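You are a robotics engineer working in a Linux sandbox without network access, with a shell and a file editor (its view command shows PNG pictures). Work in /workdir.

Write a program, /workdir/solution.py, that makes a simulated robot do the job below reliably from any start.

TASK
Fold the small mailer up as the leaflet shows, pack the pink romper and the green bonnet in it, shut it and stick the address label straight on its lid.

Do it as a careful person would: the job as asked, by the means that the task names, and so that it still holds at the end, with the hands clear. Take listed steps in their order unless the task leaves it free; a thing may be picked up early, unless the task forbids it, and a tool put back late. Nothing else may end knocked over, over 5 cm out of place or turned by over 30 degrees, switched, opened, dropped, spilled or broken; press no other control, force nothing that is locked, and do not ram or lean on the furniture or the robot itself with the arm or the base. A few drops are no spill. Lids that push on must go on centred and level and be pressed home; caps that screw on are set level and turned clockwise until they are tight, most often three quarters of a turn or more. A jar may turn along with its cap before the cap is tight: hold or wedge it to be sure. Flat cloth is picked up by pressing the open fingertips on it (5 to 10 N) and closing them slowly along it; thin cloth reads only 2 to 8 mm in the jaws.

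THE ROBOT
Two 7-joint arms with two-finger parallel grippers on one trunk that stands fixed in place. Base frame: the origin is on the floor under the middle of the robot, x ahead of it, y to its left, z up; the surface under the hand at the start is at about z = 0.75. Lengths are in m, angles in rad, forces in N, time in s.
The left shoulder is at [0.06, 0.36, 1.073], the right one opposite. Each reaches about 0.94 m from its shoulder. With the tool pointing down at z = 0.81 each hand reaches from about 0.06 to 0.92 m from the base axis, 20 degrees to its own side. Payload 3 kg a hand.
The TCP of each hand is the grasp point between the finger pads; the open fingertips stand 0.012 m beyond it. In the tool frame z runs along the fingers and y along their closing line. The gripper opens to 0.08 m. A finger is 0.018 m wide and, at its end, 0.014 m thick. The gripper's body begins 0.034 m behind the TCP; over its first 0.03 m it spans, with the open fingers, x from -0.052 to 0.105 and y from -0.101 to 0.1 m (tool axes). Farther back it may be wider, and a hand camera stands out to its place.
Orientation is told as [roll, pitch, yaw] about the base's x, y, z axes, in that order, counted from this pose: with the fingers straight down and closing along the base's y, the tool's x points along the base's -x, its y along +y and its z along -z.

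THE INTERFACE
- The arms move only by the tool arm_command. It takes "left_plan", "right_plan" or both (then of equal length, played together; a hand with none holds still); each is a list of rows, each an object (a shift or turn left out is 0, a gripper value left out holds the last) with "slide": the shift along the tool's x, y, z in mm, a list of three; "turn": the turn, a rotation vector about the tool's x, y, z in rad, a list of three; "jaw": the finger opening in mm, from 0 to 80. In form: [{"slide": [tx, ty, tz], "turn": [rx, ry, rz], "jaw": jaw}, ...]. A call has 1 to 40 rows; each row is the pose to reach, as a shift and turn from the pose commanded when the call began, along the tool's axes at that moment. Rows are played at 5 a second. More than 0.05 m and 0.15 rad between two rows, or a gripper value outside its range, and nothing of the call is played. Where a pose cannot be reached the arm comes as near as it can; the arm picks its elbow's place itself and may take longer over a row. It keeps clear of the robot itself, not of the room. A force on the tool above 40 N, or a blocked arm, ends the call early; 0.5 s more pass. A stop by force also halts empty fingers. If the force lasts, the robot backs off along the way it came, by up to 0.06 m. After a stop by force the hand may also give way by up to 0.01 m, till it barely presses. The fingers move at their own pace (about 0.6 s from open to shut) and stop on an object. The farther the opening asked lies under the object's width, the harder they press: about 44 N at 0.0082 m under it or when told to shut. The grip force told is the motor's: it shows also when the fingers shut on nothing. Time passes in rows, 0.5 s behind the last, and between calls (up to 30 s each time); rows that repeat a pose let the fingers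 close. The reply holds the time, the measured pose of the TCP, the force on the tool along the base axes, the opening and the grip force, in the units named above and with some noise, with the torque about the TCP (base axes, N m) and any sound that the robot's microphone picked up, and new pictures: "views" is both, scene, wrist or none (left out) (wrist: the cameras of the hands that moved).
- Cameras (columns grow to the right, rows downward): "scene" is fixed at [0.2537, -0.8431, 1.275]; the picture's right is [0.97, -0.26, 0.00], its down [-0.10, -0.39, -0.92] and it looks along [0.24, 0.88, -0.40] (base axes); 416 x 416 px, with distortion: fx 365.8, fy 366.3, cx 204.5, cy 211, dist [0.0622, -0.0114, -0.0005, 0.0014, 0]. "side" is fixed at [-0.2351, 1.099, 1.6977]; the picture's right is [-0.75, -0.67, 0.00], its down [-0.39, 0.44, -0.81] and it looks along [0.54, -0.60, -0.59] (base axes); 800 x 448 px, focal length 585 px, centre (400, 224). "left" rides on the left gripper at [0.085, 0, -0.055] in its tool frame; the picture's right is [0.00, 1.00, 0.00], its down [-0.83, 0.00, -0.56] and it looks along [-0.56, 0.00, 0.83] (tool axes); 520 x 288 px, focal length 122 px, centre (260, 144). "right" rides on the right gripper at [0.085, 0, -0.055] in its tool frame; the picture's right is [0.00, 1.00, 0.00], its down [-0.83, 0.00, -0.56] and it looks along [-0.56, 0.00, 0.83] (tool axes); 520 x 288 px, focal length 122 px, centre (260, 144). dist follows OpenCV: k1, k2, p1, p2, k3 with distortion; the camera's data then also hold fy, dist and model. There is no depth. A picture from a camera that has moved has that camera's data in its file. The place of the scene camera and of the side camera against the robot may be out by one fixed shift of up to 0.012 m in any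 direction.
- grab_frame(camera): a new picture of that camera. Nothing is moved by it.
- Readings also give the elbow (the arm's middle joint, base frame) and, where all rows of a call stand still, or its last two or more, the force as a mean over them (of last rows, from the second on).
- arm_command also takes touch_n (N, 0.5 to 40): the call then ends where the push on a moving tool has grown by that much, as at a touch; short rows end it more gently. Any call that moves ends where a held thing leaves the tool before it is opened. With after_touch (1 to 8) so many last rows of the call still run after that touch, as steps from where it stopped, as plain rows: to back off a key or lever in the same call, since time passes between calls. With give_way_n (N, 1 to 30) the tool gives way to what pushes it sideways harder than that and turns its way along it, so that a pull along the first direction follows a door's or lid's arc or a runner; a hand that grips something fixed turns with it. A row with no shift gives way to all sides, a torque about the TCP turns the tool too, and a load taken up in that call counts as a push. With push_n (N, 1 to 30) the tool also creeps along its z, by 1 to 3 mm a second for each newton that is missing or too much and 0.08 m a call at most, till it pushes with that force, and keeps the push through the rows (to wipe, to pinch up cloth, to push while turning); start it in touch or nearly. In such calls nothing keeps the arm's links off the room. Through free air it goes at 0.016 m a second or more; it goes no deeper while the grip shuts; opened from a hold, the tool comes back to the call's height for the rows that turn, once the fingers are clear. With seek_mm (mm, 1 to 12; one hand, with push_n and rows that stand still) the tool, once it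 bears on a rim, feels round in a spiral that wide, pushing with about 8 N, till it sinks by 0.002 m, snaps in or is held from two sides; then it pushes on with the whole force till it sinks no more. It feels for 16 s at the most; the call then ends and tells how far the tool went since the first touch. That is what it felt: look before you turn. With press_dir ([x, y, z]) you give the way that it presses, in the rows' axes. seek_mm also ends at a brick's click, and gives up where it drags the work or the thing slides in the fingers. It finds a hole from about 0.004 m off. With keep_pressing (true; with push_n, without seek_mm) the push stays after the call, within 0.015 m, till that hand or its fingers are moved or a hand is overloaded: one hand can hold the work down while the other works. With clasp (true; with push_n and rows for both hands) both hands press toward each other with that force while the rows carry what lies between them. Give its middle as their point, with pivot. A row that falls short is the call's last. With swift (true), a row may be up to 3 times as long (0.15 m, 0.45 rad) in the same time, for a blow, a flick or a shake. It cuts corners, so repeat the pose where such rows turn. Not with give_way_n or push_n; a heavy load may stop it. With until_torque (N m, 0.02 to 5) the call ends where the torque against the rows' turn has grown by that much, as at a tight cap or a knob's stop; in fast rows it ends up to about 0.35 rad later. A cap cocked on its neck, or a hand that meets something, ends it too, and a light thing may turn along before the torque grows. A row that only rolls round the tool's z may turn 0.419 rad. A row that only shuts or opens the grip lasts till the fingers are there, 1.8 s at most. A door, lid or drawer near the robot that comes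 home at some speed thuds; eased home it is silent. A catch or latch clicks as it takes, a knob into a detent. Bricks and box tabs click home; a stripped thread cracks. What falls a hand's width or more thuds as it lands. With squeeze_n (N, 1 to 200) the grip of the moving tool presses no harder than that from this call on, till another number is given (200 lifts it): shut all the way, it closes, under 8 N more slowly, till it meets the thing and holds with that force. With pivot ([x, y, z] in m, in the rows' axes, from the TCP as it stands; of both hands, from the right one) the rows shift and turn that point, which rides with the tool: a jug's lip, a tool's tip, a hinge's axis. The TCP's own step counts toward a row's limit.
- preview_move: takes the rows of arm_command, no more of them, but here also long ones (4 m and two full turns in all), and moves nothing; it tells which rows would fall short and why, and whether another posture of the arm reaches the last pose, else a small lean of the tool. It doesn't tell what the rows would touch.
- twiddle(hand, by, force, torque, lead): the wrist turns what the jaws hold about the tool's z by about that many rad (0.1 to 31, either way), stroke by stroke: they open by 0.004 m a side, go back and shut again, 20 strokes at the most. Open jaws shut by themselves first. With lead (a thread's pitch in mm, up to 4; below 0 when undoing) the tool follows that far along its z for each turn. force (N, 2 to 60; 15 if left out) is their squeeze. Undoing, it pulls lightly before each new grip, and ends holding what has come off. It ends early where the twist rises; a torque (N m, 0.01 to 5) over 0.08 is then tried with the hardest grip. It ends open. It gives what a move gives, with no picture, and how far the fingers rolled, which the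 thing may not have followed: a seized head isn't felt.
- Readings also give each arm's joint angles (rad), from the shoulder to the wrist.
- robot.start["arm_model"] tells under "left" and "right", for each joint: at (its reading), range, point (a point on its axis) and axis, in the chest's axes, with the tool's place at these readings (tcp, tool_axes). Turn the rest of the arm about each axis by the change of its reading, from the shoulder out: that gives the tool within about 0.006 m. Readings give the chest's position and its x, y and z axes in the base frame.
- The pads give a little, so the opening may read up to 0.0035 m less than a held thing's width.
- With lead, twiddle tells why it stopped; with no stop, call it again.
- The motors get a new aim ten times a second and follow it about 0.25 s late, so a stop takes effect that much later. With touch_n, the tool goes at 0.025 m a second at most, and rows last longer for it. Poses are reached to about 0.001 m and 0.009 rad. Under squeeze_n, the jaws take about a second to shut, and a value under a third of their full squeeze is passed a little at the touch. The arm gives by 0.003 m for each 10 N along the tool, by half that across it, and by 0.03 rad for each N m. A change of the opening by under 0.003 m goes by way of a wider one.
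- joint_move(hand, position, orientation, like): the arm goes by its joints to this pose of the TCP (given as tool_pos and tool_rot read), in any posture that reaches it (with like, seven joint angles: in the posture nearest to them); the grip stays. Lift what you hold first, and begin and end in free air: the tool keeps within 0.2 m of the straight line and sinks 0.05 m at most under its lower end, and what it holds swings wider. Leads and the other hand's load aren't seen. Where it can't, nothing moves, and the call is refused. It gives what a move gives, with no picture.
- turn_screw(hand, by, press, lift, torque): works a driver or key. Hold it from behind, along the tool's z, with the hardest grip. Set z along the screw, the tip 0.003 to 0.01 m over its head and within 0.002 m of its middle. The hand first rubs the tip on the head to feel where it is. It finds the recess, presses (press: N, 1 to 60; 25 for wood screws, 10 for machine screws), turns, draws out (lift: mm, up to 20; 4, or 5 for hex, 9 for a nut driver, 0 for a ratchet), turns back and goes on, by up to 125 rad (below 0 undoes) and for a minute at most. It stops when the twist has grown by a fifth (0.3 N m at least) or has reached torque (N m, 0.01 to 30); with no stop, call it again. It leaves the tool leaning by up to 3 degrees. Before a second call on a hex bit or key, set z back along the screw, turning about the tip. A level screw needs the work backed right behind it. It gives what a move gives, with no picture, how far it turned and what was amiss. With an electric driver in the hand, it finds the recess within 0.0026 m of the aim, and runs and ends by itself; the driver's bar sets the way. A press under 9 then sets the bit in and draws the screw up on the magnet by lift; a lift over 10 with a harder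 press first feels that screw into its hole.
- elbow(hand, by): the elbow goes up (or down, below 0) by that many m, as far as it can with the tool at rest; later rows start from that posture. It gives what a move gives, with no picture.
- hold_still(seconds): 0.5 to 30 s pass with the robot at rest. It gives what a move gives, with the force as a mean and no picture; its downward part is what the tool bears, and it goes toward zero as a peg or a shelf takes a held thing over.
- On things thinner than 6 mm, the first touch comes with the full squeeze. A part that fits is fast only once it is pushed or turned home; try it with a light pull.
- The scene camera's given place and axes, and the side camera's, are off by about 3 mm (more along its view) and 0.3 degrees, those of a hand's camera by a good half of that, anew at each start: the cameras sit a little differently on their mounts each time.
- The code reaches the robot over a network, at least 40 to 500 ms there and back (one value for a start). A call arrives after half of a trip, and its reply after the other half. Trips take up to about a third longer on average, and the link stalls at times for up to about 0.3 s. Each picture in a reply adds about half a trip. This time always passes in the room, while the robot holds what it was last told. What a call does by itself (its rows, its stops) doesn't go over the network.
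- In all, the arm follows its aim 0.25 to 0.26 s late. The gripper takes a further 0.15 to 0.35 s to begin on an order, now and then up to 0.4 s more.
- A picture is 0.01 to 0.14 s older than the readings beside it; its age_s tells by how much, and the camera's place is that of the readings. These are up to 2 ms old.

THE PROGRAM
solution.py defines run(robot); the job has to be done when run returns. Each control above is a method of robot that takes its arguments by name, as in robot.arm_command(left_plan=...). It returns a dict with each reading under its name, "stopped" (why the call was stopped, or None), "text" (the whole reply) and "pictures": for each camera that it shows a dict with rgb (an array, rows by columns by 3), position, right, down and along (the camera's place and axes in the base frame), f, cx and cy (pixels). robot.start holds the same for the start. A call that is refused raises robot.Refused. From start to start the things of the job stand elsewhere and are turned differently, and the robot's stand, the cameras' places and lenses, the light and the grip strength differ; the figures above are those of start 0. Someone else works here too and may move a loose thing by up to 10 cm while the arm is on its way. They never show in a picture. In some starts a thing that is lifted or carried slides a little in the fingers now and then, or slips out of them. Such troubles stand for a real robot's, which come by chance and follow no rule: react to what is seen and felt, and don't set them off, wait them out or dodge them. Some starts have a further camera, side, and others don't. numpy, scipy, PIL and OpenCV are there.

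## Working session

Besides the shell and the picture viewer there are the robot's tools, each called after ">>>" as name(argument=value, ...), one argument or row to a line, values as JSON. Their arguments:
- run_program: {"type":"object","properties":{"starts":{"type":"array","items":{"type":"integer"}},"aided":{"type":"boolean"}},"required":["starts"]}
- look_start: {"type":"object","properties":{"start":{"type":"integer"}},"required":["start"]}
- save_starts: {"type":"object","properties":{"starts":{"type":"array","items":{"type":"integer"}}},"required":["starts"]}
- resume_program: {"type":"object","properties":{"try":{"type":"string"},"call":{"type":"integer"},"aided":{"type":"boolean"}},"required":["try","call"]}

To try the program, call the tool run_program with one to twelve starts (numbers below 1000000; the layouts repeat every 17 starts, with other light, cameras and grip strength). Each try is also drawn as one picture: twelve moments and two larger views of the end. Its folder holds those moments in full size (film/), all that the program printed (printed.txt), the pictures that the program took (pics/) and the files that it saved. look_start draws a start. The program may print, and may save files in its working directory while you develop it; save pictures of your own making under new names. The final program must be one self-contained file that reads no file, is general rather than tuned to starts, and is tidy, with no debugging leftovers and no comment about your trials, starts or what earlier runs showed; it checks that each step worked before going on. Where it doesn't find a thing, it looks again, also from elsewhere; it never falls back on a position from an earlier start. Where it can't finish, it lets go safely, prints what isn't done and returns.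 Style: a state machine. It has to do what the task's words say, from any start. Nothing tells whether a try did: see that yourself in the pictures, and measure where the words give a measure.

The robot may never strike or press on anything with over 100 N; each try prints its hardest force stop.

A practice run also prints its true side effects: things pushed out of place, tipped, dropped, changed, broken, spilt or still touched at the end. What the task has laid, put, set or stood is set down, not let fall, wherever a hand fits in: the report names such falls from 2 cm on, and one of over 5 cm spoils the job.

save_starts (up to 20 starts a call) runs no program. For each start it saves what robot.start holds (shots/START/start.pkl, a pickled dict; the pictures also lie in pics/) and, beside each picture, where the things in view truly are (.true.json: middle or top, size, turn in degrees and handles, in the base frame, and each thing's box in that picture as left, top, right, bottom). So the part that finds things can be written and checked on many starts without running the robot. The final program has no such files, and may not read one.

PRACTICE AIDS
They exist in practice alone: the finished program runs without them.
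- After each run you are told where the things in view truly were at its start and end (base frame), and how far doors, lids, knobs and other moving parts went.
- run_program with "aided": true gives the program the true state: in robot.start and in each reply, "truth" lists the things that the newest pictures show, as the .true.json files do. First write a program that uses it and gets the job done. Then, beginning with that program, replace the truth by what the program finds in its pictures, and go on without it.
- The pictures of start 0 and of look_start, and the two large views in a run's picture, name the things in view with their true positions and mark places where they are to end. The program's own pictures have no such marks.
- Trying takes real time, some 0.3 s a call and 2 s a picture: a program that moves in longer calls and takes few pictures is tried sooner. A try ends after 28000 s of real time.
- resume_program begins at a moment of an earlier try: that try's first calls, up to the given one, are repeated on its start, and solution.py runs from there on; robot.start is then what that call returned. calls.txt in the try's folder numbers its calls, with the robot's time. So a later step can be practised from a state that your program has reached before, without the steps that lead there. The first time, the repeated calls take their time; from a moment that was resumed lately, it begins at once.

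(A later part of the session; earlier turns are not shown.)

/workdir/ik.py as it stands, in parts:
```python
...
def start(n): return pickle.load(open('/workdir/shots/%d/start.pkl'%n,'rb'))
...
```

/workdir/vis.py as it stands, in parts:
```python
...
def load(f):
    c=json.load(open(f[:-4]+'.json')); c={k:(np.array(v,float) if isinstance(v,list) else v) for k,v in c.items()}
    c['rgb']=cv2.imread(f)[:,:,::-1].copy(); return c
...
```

```bash
cd /workdir && grep -v LOOK runs/037_start9/printed.txt | cut -c1-150 | head -50; grep -h -E '^(touch|dx|b25|b72|a140|pulled|low|pin)' runs/036_start9/printed.txt | cut -c1-150; grep LOOK runs/036_start9/printed.txt | head -9 | cut -c1-150; python3 - <<'E'
import pickle
s=pickle.load(open('/workdir/shots/9/start.pkl','rb'))
print({k:(v if k!='rgb' else v.shape) for k,v in s['pictures']['scene'].items()}); print(s['pictures']['left'].keys())
E
```

```text
pin t=88 l(1.5 192.0 5.1) F(-2.3 2.9 21.5) w65.8 g0
unpin off [-4.2 -0.4 -9.4]
  frame 0.4336 -0.0466 -1.6 n=6
d144 t=104 r(-99.5 -49.9 117.4) F(1.6 1.4 0.6) w0.0 g20
  frame 0.4330 -0.0468 -1.8 n=6
unpin off [-0.2 -0.2 -6.5]
home left 140.4 [0.183, -0.138, 0.108, 2.368, 0.021, 0.908, 0.279]
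home right 142.1 [0.168, -0.134, 0.127, 2.365, 0.019, 0.909, 0.283]
  frame 0.4330 -0.0468 -1.7 n=4
gripped t=151 l(-58.1 70.3 39.2) F(-3.1 1.5 9.0) w2.8 g39
pressed t=154 l(-57.2 70.2 39.3) F(-2.9 2.3 11.0) w2.8 g39
    [0.377, 0.476, 0.173, 2.353, -0.576, 0.063, -0.499] [0.168, -0.134, 0.127, 2.363, 0.017, 0.911, 0.284]
  frame 0.5542 -0.0403 0.0 n=6
f135 t=162 r(-26.3 -98.8 35.1) F(0.1 -0.2 0.9) w0.0 g19
b0 t=188 r(84.6 -143.9 32.8) F(0.7 -0.8 -0.6) w0.0 g20
    [0.386, 0.478, 0.166, 2.349, -0.579, 0.063, -0.496] [-0.305, 0.691, 0.466, 2.079, 1.698, 0.595, 0.065]
b12 t=191 r(51.9 -142.0 38.3) F(0.6 -1.1 0.3) w0.0 g19
b88 t=194 r(31.5 -111.9 40.5) F(0.2 -0.9 0.9) w0.0 g20
c0 t=208 r(32.4 -188.1 36.1) F(0.4 0.6 -0.3) w79.6 g0
    [0.386, 0.478, 0.164, 2.349, -0.579, 0.063, -0.496] [0.499, 0.497, -0.33, 2.403, -0.597, -0.127, 1.016]
c135 t=212 r(20.1 -130.0 33.3) F(-0.2 -1.4 0.8) w79.5 g0
end t=234 l(-55.7 69.7 38.8) F(-0.3 2.0 7.9) w2.8 g39 r(-15.6 -200.9 132.6) F(0.3 -0.0 -0.2) w79.4 g0
    [0.386, 0.478, 0.164, 2.349, -0.579, 0.059, -0.496] [0.571, 0.103, -0.4, 2.632, -0.572, 0.045, 0.92]
in t=240 r(-0.4 -215.5 75.2) F(0.0 0.2 -0.2) w0.0 g27
down t=244 l(-56.8 69.4 38.9) F(-3.3 2.0 11.5) w2.8 g39 r(-0.8 -190.2 74.7) F(0.2 -0.3 0.0) w0.0 g27
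f60 t=246 r(-0.8 -168.6 93.3) F(0.4 -0.4 -0.1) w0.0 g27
f90 t=251 r(-1.7 -120.0 121.8) F(0.1 -0.3 -0.5) w0.0 g27
sq t=254 l(-48.6 69.1 40.0) F(-1.6 -1.0 11.1) w2.8 g39
i45 t=259 r(-13.2 -112.6 107.6) F(0.4 -1.1 0.8) w69.7 g0
tuck t=268 l(96.5 60.2 191.9) F(0.1 0.1 -0.6) w2.8 g39
t92 t=272 l(40.8 59.5 197.8) F(1.0 -1.3 5.0) w2.8 g39
i90 t=275 r(-13.1 -87.3 71.1) F(-0.2 -0.1 0.9) w69.8 g0
i135 t=279 r(-13.2 -83.6 27.3) F(-0.3 1.1 0.2) w46.9 g1
j28 t=281 r(-13.3 -92.1 27.5) F(0.5 1.9 -0.6) w28.5 g1
shut t=283 r(-12.3 -98.1 29.7) F(0.7 7.9 2.3) w8.8 g39
z23 t=286 r(-11.9 -98.2 28.7) F(-1.6 3.1 10.4) w9.3 g9
open t=288 r(-12.4 -99.7 23.3) F(-0.7 2.0 4.3) w30.5 g0
palm t=290 r(-12.2 -99.6 23.0) F(-1.9 2.9 8.1) w30.5 g0
FRAME [ 0.5542 -0.0403] 0.04
low t=3 l(60.7 205.1 7.0) F(-0.1 -0.2 1.1) w0.4 g30 r(60.6 -205.3 5.3) F(0.1 0.6 0.0) w0.0 g27
pulled t=8 l(-1.5 205.4 0.6) F(-0.8 -0.1 -0.2) w0.4 g30 r(-1.6 -204.7 0.2) F(2.3 0.3 1.4) w0.0 g27
pin t=20 r(92.2 -44.3 6.6) F(-4.3 -3.1 24.1) w80.2 g0
touch t=23 l(-115.7 105.3 -16.7) F(-0.3 -0.2 -0.5) w79.9 g0 r(92.2 -44.3 6.6) F(-3.1 -3.1 24.1) w80.2 g0 STOP row 9 (left hand): the force on the tool
dx 0.9184593869493938
b25 t=26 l(-102.0 105.5 55.6) F(-1.4 0.6 -1.2) w79.6 g0
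b72 t=30 l(-5.5 104.9 144.1) F(-1.5 -0.3 0.2) w79.9 g0
pin t=43 r(7.0 -45.6 7.2) F(-1.3 -3.3 24.3) w80.2 g0
touch t=47 l(-116.3 105.1 -15.1) F(0.6 -0.2 -0.1) w79.9 g0 r(8.0 -45.9 7.2) F(-0.2 -2.9 24.3) w80.2 g0 STOP row 9 (left hand): the force on the tool c
dx 0.22541845241995873
a140 t=55 l(-15.3 104.1 36.5) F(-5.1 0.3 6.7) w79.7 g0
  LOOK   box[-55.0, 0.0, 1.0] yaw-1 tilt0
  LOOK   box[0.0, -0.0, 1.0] yaw-1 tilt0
  LOOK  bw=21 fw=6 l=2 box[4.0, 1.0, 21.0] yaw-1 tilt22
  LOOK  bw=70 fw=6 l=1 box[33.0, 0.0, 48.0] yaw-1 tilt71
  LOOK rest bw=31 fw=1 l=1 box[7.0, -0.0, 27.0] yaw-1 tilt31
  LOOK flat bw=29 fw=1 box[-1.0, 1.0, 1.0] yaw-1 tilt0
  LOOK  bw=29 fw=137 lfe=-3 rfe=-5 box[1.0, 0.0, 1.0] yaw-2 tilt0
{'position': array([ 0.1273, -0.8498,  1.3509]), 'right': array([ 0.8647, -0.5023,  0.    ]), 'down': array([-0.237 , -0.408 , -0.8817]), 'along': array([ 0.4429,  0.7624, -0.4719]), 'f': 357.1, 'cx': 204.5, 'cy': 211.0, 'fy': 357.6, 'dist': array([ 0.0622, -0.0114, -0.0005,  0.0014,  0.    ]), 'model': 'radial', 'age_s': 0.052, 'rgb': (416, 416, 3)}
dict_keys(['position', 'right', 'down', 'along', 'f', 'cx', 'cy', 'age_s', 'rgb'])
```

```bash
cd /workdir && ls && cat dev/base.py
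```

```text
clear.py
dev
ik.py
mont.py
pics
runs
shots
solution.py
start0
t1.py
t10.py
t11.py
t12.py
t13.py
t14.py
t15.py
t16.py
t17.py
t18.py
t19.py
t2.py
t20.py
t3.py
t4.py
t5.py
t6.py
t7.py
t8.py
t9.py
v
vis.py
import math
import numpy as np
import cv2
from scipy.spatial.transform import Rotation as Rot, Slerp

DOWN = np.diag([-1.0, 1.0, -1.0])

def rot(axis, deg):
    a = np.asarray({'x': (1, 0, 0), 'y': (0, 1, 0), 'z': (0, 0, 1)}[axis] if isinstance(axis, str) else axis, float)
    return Rot.from_rotvec(a / np.linalg.norm(a) * math.radians(deg)).as_matrix()

class Rig:
    def __init__(self, robot):
        self.robot = robot
        self.last = robot.start
        self.cmd = {}
        self.jaw = {}
        for h in ('left', 'right'):
            self.sync(h)
            self.jaw[h] = min(80.0, self.last[h + '_width'] * 1000)
    def pose(self, h):
        return np.array(self.last[h + '_tool_pos']), Rot.from_euler('xyz', self.last[h + '_tool_rot']).as_matrix() @ DOWN
    def sync(self, h):
        self.cmd[h] = self.pose(h)
    def path(self, h, pts, step=0.045, turn=0.14):
        """pts: list of (p,R,jaw) -> dense list"""
        p0, R0 = self.cmd[h]; j0 = self.jaw[h]
        out = []
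        for w in pts:
            p, R, j = (list(w) + [None, None])[:3]
            p = p0 if p is None else np.asarray(p, float)
            R = R0 if R is None else R
            j = j0 if j is None else j
            rv = Rot.from_matrix(R0.T @ R).as_rotvec()
            n = max(1, math.ceil(np.linalg.norm(p - p0) / step - 1e-6), math.ceil(np.linalg.norm(rv) / turn - 1e-6))
            for k in range(1, n + 1):
                out.append((p0 + (p - p0) * k / n, R0 @ Rot.from_rotvec(rv * k / n).as_matrix(), j))
            p0, R0, j0 = p, R, j
        return out
    def play(self, paths, views=None, **kw):
        n = max(len(p) for p in paths.values())
        paths = {h: p + [p[-1]] * (n - len(p)) for h, p in paths.items()}
        for a in range(0, n, 40):
            args = dict(kw)
            for h, p in paths.items():
                p0, R0 = self.cmd[h]
                args[h + '_plan'] = [{'slide': (R0.T @ (q - p0) * 1000).round(3).tolist(),
                                      'turn': Rot.from_matrix(R0.T @ R).as_rotvec().round(5).tolist(), 'jaw': float(j)} for q, R, j in p[a:a + 40]]
            if views and a + 40 >= n: args['views'] = views
            self.last = self.robot.arm_command(**args)
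            for h, p in paths.items():
                q, R, j = p[a:a + 40][-1]
                self.cmd[h] = (q, R); self.jaw[h] = j
                short = h + ' hand out of reach' in self.last['text']
                if short: print('SHORT', [l for l in self.last['text'].split('\n') if 'reach' in l])
                if short or 'push_n' in kw or 'give_way_n' in kw: self.sync(h)
            if self.last['stopped']:
                for h in self.cmd: self.sync(h)
            if self.last['stopped'] or 'out of reach' in self.last['text']: break
        return self.last
    def go(self, h, pts, step=0.045, turn=0.14, **kw):
        return self.play({h: self.path(h, pts, step, turn)}, **kw)
    def both(self, lp, rp, step=0.045, turn=0.14, **kw):
        return self.play({'left': self.path('left', lp, step, turn), 'right': self.path('right', rp, step, turn)}, **kw)

def tool(yaw=0.0, pitch=0.0, roll=0.0):
    return rot('z', yaw) @ rot('y', pitch) @ rot('x', roll) @ DOWN

class Dev(Rig):
    """development helpers (aided)"""
    def truth(self):
        return {t['name'].replace('small mailer ', ''): t for t in self.last.get('truth', [])}
    def frame(self, o=None, yaw=None):
        T = self.truth()
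        if o is None:
            o = T['small mailer']['centre']; yaw = T['small mailer']['yaw'] + 90
        self.o = np.array([o[0], o[1], 0.75]); self.B = rot('z', yaw)
    def P(self, x, y, z): return self.o + self.B @ np.array([x, y, z]) / 1000
    def tip(self, xyz, R, jaw=None, off=(0, 0, 12)):
        R = self.B @ R
        return (self.P(*xyz) - R @ np.array(off) / 1000, R, jaw)
    def where(self, h, off=(0, 0, 12)):
        p, R = self.pose(h)
        return self.B.T @ (p + R @ np.array(off) / 1000 - self.o) * 1000
    def say(self, tag, hs='lr'):
        hs = [h for h in ('left', 'right') if h[0] in hs]
        open('log.txt', 'a').write('## %s\n%s\n' % (tag, self.last['text']))
        s = '%s t=%.0f' % (tag, self.last['t'])
        for h in hs:
            s += ' %s(%.1f %.1f %.1f) F(%.1f %.1f %.1f) w%.1f g%.0f' % (h[0], *self.where(h), *(self.B.T @ self.last[h + '_wrist_force']), self.last[h + '_width'] * 1000, self.last[h + '_finger_force'])
        if self.last['stopped']: s += ' STOP ' + str(self.last['stopped'])[11:130]
        for l in self.last['text'].split('\n'):
            if 'sound' in l or 'click' in l or 'heard' in l: s += ' | ' + l
        print(s)
    def look(self, tag='', cams=('side',)):
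        T = {}
        keep = self.last
        for c in cams:
            self.last = self.robot.grab_frame(camera=c); T.update(self.truth())
        self.last = keep
        ab = lambda n: ''.join(w[0] for w in n.split())
        s = ' '.join('%s=%.0f' % (ab(n), t['now']) for n, t in sorted(T.items()) if 'now' in t and n != 'front flap' and abs(t['now']) > 0.6)
        if 'small mailer' in T:
            m = T['small mailer']; s += ' box%s yaw%.0f tilt%d' % (np.round(self.B.T @ (np.array(m['centre']) - self.o) * 1000).tolist(), m['yaw'] + 90, m['tilt'])
        print('  LOOK', tag, s)
        return T

TRUE_NAME = {'small mailer': 'floor', 'front wall': 'front', 'back wall': 'back', 'lid': 'lid', 'tuck flap': 'tuck'}
for _s in ('left', 'right'):
    for _a, _b in (('front ear', 'front ear'), ('back ear', 'back ear'), ('lid wing', 'wing'), ('outer wall', 'outer'), ('wall top', 'top'), ('inner wall', 'inner')):
        TRUE_NAME[_s + ' ' + _a] = _s + ' ' + _b

def refit(g, T):
    """box pose from the true hinge pivots that ride on the floor"""
    ref = {'small mailer': (0, 0), 'front wall': (-48.5, 0), 'back wall': (48.5, 0), 'left outer wall': (0, 103.3), 'right outer wall': (0, -103.3)}
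    for s, k in (('left', 1), ('right', -1)):
        if abs(T.get(s + ' outer wall', {'now': 9})['now']) < 3: ref[s + ' wall top'] = (0, 168.3 * k); ref[s + ' inner wall'] = (0, 175.3 * k)
    A = np.array([ref[n] for n in ref if n in T], float); W = np.array([T[n].get('pivot', T[n]['centre'])[:2] for n in ref if n in T]) * 1000
    if len(A) == 0: print('refit: nothing seen'); return
    a, w = A - A.mean(0), W - W.mean(0)
    yaw = math.degrees(math.atan2((a[:, 0] * w[:, 1] - a[:, 1] * w[:, 0]).sum(), (a * w).sum())) if len(A) > 2 else T['small mailer']['yaw'] + 90
    g.frame((W.mean(0) - rot('z', yaw)[:2, :2] @ A.mean(0)) / 1000, yaw)
    print('  frame %.4f %.4f %.1f n=%d' % (g.o[0], g.o[1], yaw, len(A)))
STILL = [(None,)]

def moment(g, h, point, axis):
    """torque on the tool about a line of the box frame"""
    p, _ = g.pose(h)
    return float((np.array(g.last[h + '_wrist_torque']) + np.cross(p - g.P(*point), g.last[h + '_wrist_force'])) @ (g.B @ np.array(axis, float)))

sd = lambda a: math.sin(math.radians(a))
cd = lambda a: math.cos(math.radians(a))
HAND = {1: 'left', -1: 'right'}
class Halt(Exception): pass
def aim(s, yaw=0, lean=0, tilt=0):
    """lean: hand's top toward the robot; tilt: hand's top toward its own side"""
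    return rot('x', -s * tilt) @ rot('y', -lean) @ rot('z', s * yaw) @ DOWN
def at(g, s, xyz, R, jaw=None, off=(0, 0, 12)):
    return g.tip((xyz[0], s * xyz[1], xyz[2]), R, jaw, (off[0], s * off[1], off[2]))
def mv(g, s, pts, tag=None, must=True, **kw):
    g.go(HAND[s], pts, **kw)
    bad = must and (g.last['stopped'] or 'out of reach' in g.last['text'])
    if tag or bad: g.say(tag or 'BAD', HAND[s][0])
    if bad: raise Halt
def mv2(g, pts, tag=None, must=True, **kw):
    g.both(pts[1], pts[-1], **kw)
    bad = must and (g.last['stopped'] or 'out of reach' in g.last['text'])
    if tag or bad: g.say(tag or 'BAD')
    if bad: raise Halt
def press(g, s, n=20):
    R = g.cmd[HAND[s]][1]
    mv(g, s, STILL * 5, 'pin', push_n=n, keep_pressing=True, press_dir=(R.T @ [0, 0, -1]).round(4).tolist())
def unpin(g, s):
    mv(g, s, [rel(g, s, (0, 0, 16))] + STILL * 2); p = g.cmd[HAND[s]][0]; g.sync(HAND[s]); print('unpin off', np.round((g.cmd[HAND[s]][0] - p) * 1000, 1))
def rel(g, s, d, jaw=None):
    p, R = g.cmd[HAND[s]]
    return (p + g.B @ np.array([d[0], s * d[1], d[2]]) / 1000, R, jaw)
def script(robot, o, yaw, *steps):
    g = Dev(robot); g.frame(o, yaw)
    try:
        for f in steps: f(g)
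    except Halt: print('halted'); g.look('', ('side', 'left', 'right'))
    print('FRAME', g.o[:2].round(4), round(math.degrees(math.atan2(g.B[1, 0], g.B[0, 0])), 2))
```

```bash
cd /workdir && cat dev/steps.py
```

```text
def pull(g, d=55):
    two=lambda x,z: {s:[at(g,s,(x,205,z),aim(s),0)] for s in (1,-1)}
    mv2(g,two(62,120)); mv2(g,two(62,6),'low'); mv2(g,two(62,0),step=0.002)
    mv2(g,two(53-d,0),'pulled',step=0.004)
    mv2(g,{s:[rel(g,s,(4,0,2)),rel(g,s,(4,0,110),80)] for s in (1,-1)})
    refit(g,g.look('',('left','right')))

def front(g, s=1):
    refit(g,g.look('',('left','right')))
    Rq=aim(s,lean=22)
    pin=lambda x,z,l: at(g,-s,(x,45,z),aim(-s,lean=l),80,(-9,0,12))
    def push(x0,a,d,dx=0,dz=0,r=None):
        r=r or x0+113.5
        return at(g,s,(x0-r*cd(a)-1.25*sd(a)+dx,105,1.25+r*sd(a)-1.25*cd(a)+dz),Rq,80,(-9,0,12-d))
    def touch():
        mv(g,s,[push(-48.5,0,14,6)],must=False,step=0.001,touch_n=2); g.say('touch')
        return g.where(HAND[s],(-9,0,-2))[0]+113.5
    mv2(g,{s:[push(48.5,0,14,-30,80),push(48.5,0,14,-10,20),push(48.5,0,14,-6)],-s:[pin(100,60,-25),pin(100,6,-25)]})
    mv(g,-s,[pin(100,0,-25),pin(100,-2,-25)],step=0.002); mv(g,-s,[rel(g,-s,(-3,0,0))]); press(g,-s,24)
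    dx=touch(); print('dx',dx)
    mv(g,s,[push(48.5,a,d,dx+1.5) for a,d in ((2,12),(5,11),(10,10),(15,10),(20,10),(25,10))]+STILL*2,'b25',step=0.008); g.look('',(HAND[s],))
    mv(g,s,[push(48.5,a,10,dx+1) for a in (32,40,48,56,64,72)]+STILL*2,'b72',step=0.015); g.look('',(HAND[s],))
    mv(g,s,[push(48.5,a,10,dx) for a in (60,48,36)]+[push(48.5,28,10,dx-20)],step=0.025)
    unpin(g,-s); g.look('rest',(HAND[s],'side'))
    arc=lambda a: pin(48.5-34.5*cd(a)+2.5*sd(a),1.25+34.5*sd(a)+1.25*cd(a),-30)
    mv2(g,{-s:[pin(80,70,-30),pin(35,60,-30),arc(50)],s:[push(48.5,0,14,-25,50),push(48.5,0,14,-12,10)]})
    mv(g,-s,[arc(30),arc(15),arc(5)],step=0.006)
    mv(g,-s,[pin(14,0,-30),pin(14,-2,-30)],step=0.002); mv(g,-s,[rel(g,-s,(-3,0,0))]); press(g,-s,24)
    refit(g,g.look('flat',(HAND[s],'side')))
    mv(g,s,[push(-48.5,0,14,-6)]); dx=touch(); print('dx',dx)
    mv(g,s,[push(-48.5,a,d,dx+e) for a,d,e in ((5,13,1.5),(12,11,1.5),(25,9,1.5),(45,8,0.5),(60,8,0))],step=0.004)
    face=lambda a,r=56: push(-48.5,a,0,dx,0,r)
    mv(g,s,[face(a) for a in (75,90,103,115,128,140)]+STILL*2,'a140',step=0.008); g.look('',(HAND[s],)); front2(g,s,dx)
def front2(g, s=1, dx=0):
    Rq=aim(s,lean=22)
    face=lambda a,d=0,r=56: at(g,s,(-48.5-r*cd(a)-1.25*sd(a)+dx,105,1.25+r*sd(a)-1.25*cd(a)),Rq,80,(-9,0,12))
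    hold(g,22)
    mv(g,s,[face(115),face(95),face(70),face(70,r=110)],step=0.02)
    flap=lambda z: at(g,s,(0,200,z),aim(s,-90,0,15),66,(9,0,12))
    mv(g,s,[rel(g,s,(10,40,40)),at(g,s,(-10,200,130),aim(s,-45,0,15),66),flap(60),flap(8)]); mv(g,s,[flap(-1)],step=0.002); press(g,s)
    unpin(g,-s); mv(g,-s,[rel(g,-s,(-10,0,50)),rel(g,-s,(-10,0,150))]); refit(g,g.look('free',(HAND[-s],'side')))

def flap_pin(g, s):
    flap=lambda z: at(g,s,(-10,175,z),aim(s,0,0,0),60)
    mv(g,s,[flap(130),flap(8)]); mv(g,s,[flap(-1)],step=0.002); press(g,s)

def back(g, s=-1):
    def push(a,d,r=217.5):
        return at(g,s,(48.5+r*cd(a)+1.25*sd(a),50,1.25+r*sd(a)-1.25*cd(a)),aim(s),0,(9,0,12-d))
    mv(g,s,[at(g,s,(150,50,230),aim(s),0),at(g,s,(265,50,180),aim(s),0),push(24,20,232)])
    mv(g,s,[push(a,20) for a in (28,36,44,52,60,68,76,84)]+[push(a,0,196) for a in (92,100,108,116,124,132,138)],step=0.025)
    mv(g,s,[push(144,0,196)]+STILL*2,'d144',step=0.008); g.look('',(HAND[s],'side')); hold(g,25)
    mv(g,s,[push(a,0,196) for a in (130,115,100,85,70,62)]+[push(62,0,270)],step=0.04); refit(g,g.look('rest',(HAND[s],'side')))

def ear_point(w, th, r, e, s, gap=0):
    """outer face of an ear; w=+1 back wall, -1 front wall"""
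    n=s*sd(e)-(1.25+gap)*cd(e); y=100+s*cd(e)+(1.25+gap)*sd(e)
    return (w*(48.5+r*cd(th)-n*sd(th)), y, 1.25+r*sd(th)+n*cd(th))
def front_ear_path(s, th=72):
    R=aim(s,0,8)
    far=lambda e,d,q=35,gap=0: (ear_point(-1,th+d,29,e,q,gap),R,0,(-9,-15,12))
    near=lambda e,d,q=30: (ear_point(-1,th+d,29,e,q),R,0,(9,-15,12))
    return [far(0,0,35,14),far(0,0,35,3),far(5,0),far(15,0),far(35,0),far(55,0),far(75,0,36),far(90,0,42),near(105,0,26),near(120,0,26),near(130,0,26)]
def shift(p,d): return ((p[0][0]+d[0],p[0][1]+d[1],p[0][2]+d[2]),)+p[1:]
def hold(g,t): g.last=g.robot.hold_still(seconds=t)
def touching(s, point, normal, R, jaw=0, finger=0):
    """fingertip corner that leads against a face (mirrored frame)"""
    ys=(-15,15) if finger==0 else (finger*(jaw/2+1.3),finger*(jaw/2+15))
    C=np.array([(x,y,12.) for x in (-9,9) for y in ys]); M=np.array([1,s,1.]); n=np.array(normal,float)
    d=((C*M)@R.T*M)@n; w=np.exp(-(d-d.min())/2.5); w/=w.sum()
    return (np.array(point)+n*(w@d-d.min()),R,jaw,tuple(w@C))
def ear_touch(s,w,th,r,e,q,R,jaw=0,finger=0,gap=0):
    p=np.array(ear_point(w,th,r,e,q,gap)); n=np.array(ear_point(w,th,r,e,q,gap+1))-p
    return touching(s,p,n,R,jaw,finger)
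def ears(g, s=-1, thb=80, thf=78, give=1.0, t=18):
    A=lambda P: [at(g,s,*p) for p in P]; cams=(HAND[s],'scene')
    P=front_ear_path(s,thf)
    mv(g,s,A([shift(P[0],(-10,60,200)),shift(P[0],(-10,0,70)),P[0]]))
    mv(g,s,A(P[1:])+STILL*2,'f135',step=0.008); g.look('',cams[:1]); hold(g,t)
    mv(g,s,A([shift(P[-1],(10,25,0)),shift(P[-1],(10,50,20)),shift(P[-1],(10,70,100))]),step=0.025)
    R=aim(s,83,21,55); p=lambda e,d,q=36,gap=0: ear_touch(s,1,thb+d*give,36,e,q,R,gap=gap)
    P=[p(0,0,58,14),p(0,0,36,14),p(0,0,36,4),p(4,10),p(12,17),p(30,15),p(50,12),p(70,6),p(88,0)]
    mv(g,s,A([shift(P[0],(-30,20,110)),shift(P[0],(0,10,30)),P[0],P[1]]),'b0'); joints(g); g.look('',cams[:1])
    mv(g,s,A(P[2:5])+STILL*2,'b12',step=0.008); g.look('',cams)
    mv(g,s,A(P[5:])+STILL*2,'b88',step=0.008); g.look('',cams); hold(g,6)
    mv(g,s,A([shift(P[-1],(5,25,8)),shift(P[-1],(5,55,30)),shift(P[-1],(-20,80,100))]),step=0.025); g.look('rest',cams[:1])
    R=aim(s,10,22,0); p=lambda e,d,q=36,gap=0: ear_touch(s,1,thb+d*give,33,e,q,R,80,-1,gap)
    P=[p(45,0,56,10),p(45,0,38,8),p(55,2),p(70,4),p(90,0),p(105,-3),p(120,-5,34),p(130,-7,32),p(138,-8,32)]
    mv(g,s,A([shift(P[0],(-30,15,90)),shift(P[0],(-8,8,25)),P[0],P[1]]),'c0'); joints(g); g.look('',cams[:1])
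    mv(g,s,A(P[2:])+STILL*2,'c135',step=0.008); g.look('',cams); hold(g,t)
    mv(g,s,A([shift(P[-1],(-3,22,0)),shift(P[-1],(-8,45,12)),shift(P[-1],(-35,70,100))]),step=0.025); g.look('rest',cams)

def home(g, s, p=None, R=None):
    h=HAND[s]; R=aim(s) if R is None else R; p=np.array(p or (0.52,0.22*s,1.02))
    g.last=g.robot.joint_move(hand=h,position=p.round(4).tolist(),orientation=Rot.from_matrix(R@DOWN).as_euler('xyz').round(4).tolist(),like=[0.15,0.05,0.15,2.25,0,0.85,0.3])
    g.sync(h); print('home',h,g.last['t'],g.last[h+'_joint angles'])
def joints(g): print('   ',g.last['left_joint angles'],g.last['right_joint angles'])
def wall_grip(g, s, th, r=38, y=70, tilt=10, jaw=None, d=(0,0,0)):
    R=rot('y',th-90)@aim(s,-90,0,tilt)
    return at(g,s,(-48.5-r*cd(th)+d[0],y+(r-38)*math.tan(math.radians(tilt))+d[1],1.25+r*sd(th)+d[2]),R,jaw)
def grip(g, s, th=78, y=70):
    mv(g,s,[at(g,s,(-80,y+20,170),aim(s,-90),36),wall_grip(g,s,th,75,y,d=(-5,0,0))]); mv(g,s,[wall_grip(g,s,th,38,y,d=(-4,0,0))]+STILL,step=0.015)
    mv(g,s,[(None,None,0)]); mv(g,s,[wall_grip(g,s,th,38,y)]+STILL,'gripped')
def seat(g, s, th=78, y=70):
    mv(g,s,[wall_grip(g,s,th,38,y,d=(0,0,-4))]+STILL*2,'pressed',step=0.002)
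def release(g, s, th=78, y=70):
    mv(g,s,[wall_grip(g,s,th,38,y),(None,None,30)]); mv(g,s,[wall_grip(g,s,th,80,y),wall_grip(g,s,th,150,y)],step=0.03)
def g1(g):
    unpin(g,1); mv(g,1,[rel(g,1,(0,20,150))]); home(g,1); home(g,-1); refit(g,g.look('',('left','scene')))
    grip(g,1); g.frame((0.555,-0.04),0); mv(g,1,[rel(g,1,(0,0,2)),wall_grip(g,1,78,d=(0,0,2))],step=0.02); seat(g,1); joints(g)
    refit(g,g.look('',('left','scene')))
    ears(g,-1,80,78); g.say('end'); joints(g)

def rolled(g, a, pose, deg, y):
    """pose turned about the line Y=y on the table, so that the side away from hand a rises"""
    Q=g.B@rot('x',-a*deg)@g.B.T; c=g.P(0,a*y,0)
    return (c+Q@(pose[0]-c),Q@pose[1],pose[2])
def flap(g, s=-1, th=78, pivot=238, roll=13.5):
    y0=(pivot+241)*cd(roll)-pivot-20
    a=-s; cams=(HAND[s],'scene')
    def under(al,yaw,tilt,r=112,X=0):
        gap=1.25+9*abs(sd(yaw))*sd(min(90,al+tilt))+15*abs(cd(yaw))*sd(min(90,al+tilt))
        return at(g,s,(X,103.3+r*cd(al)+gap*sd(al),1.25+r*sd(al)-gap*cd(al)),aim(s,yaw,0,tilt),0)
    tip=lambda y,z: at(g,s,(0,y,z),aim(s,90,0,38),0,(9,0,12))
    held=wall_grip(g,a,th)
    mv2(g,{a:[held]+[rolled(g,a,held,roll*k/4,pivot) for k in (1,2,3,4)],s:[tip(245,170)]},step=0.02)
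    mv(g,s,[tip(245,80)]); mv(g,s,[tip(y0,80)]+STILL,'in',step=0.012); g.look('',cams)
    mv2(g,{a:[rolled(g,a,held,roll*k/6,pivot) for k in (5,4,3,2,1,0)]+[wall_grip(g,a,th,d=(0,0,-4))]+STILL*2,
           s:[tip(min(y,y0),80) for y in (207,205,202,197,191,184,182)]},'down',step=0.012); g.look('',cams)
    flap2(g,s)
def flap2(g,s):
    cams=(HAND[s],'scene')
    def under(al,yaw,tilt,r=112,X=0):
        gap=1.25+9*abs(sd(yaw))*sd(min(90,al+tilt))+15*abs(cd(yaw))*sd(min(90,al+tilt))
        return at(g,s,(X,103.3+r*cd(al)+gap*sd(al),1.25+r*sd(al)-gap*cd(al)),aim(s,yaw,0,tilt),0)
    mv(g,s,[under(*v) for v in ((56,90,30,112,-20),(58,60,24,114,-24),(60,30,16,116,-24),(62,0,10,118,-20),(72,0,0,118,-14),(80,0,0,120,-14),(90,0,0,120,-14))]+STILL*2,'f90',step=0.012); g.look('',cams)
def square(g, a):
    mv(g,a,[wall_grip(g,a,t,d=(0,0,-4)) for t in (84,87,90)]+STILL*2,'sq',step=0.004)
def tuck_grip(g, a, th, r=197, y=60, jaw=None, dz=0):
    R=rot('y',90-th)@aim(a,-90,0,10)
    return at(g,a,(48.5+r*cd(th),y,1.25+r*sd(th)+dz),R,jaw)
def roller(g,s): return lambda yi,z,jaw: at(g,s,(-12,yi+jaw/2,z),aim(s),jaw)
def roll1(g, s=-1):
    P=roller(g,s)
    mv(g,s,[P(135,121,20),P(135,121,44),P(135,121,70)]+STILL*2+[P(121,120,70)],step=0.008)
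    mv(g,s,[P(100,118,70),P(77,107,70)]+STILL*2,'i45',step=0.01); g.look('',(HAND[s],'scene'))
def detour(g, a=1):
    cams=(HAND[a],HAND[-a],'scene')
    release(g,a,90); g.look('released',cams)
    mv(g,a,[at(g,a,(-30,90,250),aim(a,-90,0,10),80),tuck_grip(g,a,76,250),tuck_grip(g,a,76)]+STILL)
    mv(g,a,[(None,None,0)],'tuck'); g.look('',cams)
    mv(g,a,[tuck_grip(g,a,t,dz=-1) for t in (80,84,88,92)]+STILL*2,'t92',step=0.01); g.look('',cams)
def roll2(g, s=-1):
    cams=(HAND[s],); P=roller(g,s)
    mv(g,s,[P(60,92,70),P(52,70,70)]+STILL*2,'i90',step=0.01); g.look('',cams)
    mv(g,s,[P(52,55,70),P(52,55,60)]+STILL*2+[P(54,40,60),P(54,40,54)]+STILL*2+[P(60,27,47)]+STILL*2,'i135',step=0.008); g.look('',cams)
    mv(g,s,[P(78,27,28)]+STILL*2,'j28',step=0.004)
    mv(g,s,[P(100,27,0)]+STILL*5,'shut',step=0.004); g.look('',cams)
    mv(g,s,STILL*3,squeeze_n=8)
    mv(g,s,[P(100,15,0)]+STILL*3,'z15',step=0.002); g.look('',cams)
    mv(g,s,[P(100,19,0),P(85,19,30)]+STILL*2,'open',must=False); g.look('',cams)
    mv(g,s,[rel(g,s,(0,0,60)),rel(g,s,(-20,60,130))],step=0.02,squeeze_n=200); g.look('rest',cams+('scene',))
def untuck(g,a):
    mv(g,a,[(None,None,60)]); mv(g,a,[rel(g,a,(0,0,45)),rel(g,a,(-60,80,45))]); home(g,a); home(g,-a); refit(g,g.look('free',('left','right','scene')))
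def side2(g,s=1):
    a=-s; grip(g,a,83); mv(g,a,[wall_grip(g,a,83)]); seat(g,a,83); refit(g,g.look('',(HAND[a],'scene')))
    ears(g,s,84,83,give=0.4); flap(g,s,83,104,20.5); square(g,a); roll1(g,s); roll2(g,s); release(g,a,90)
```

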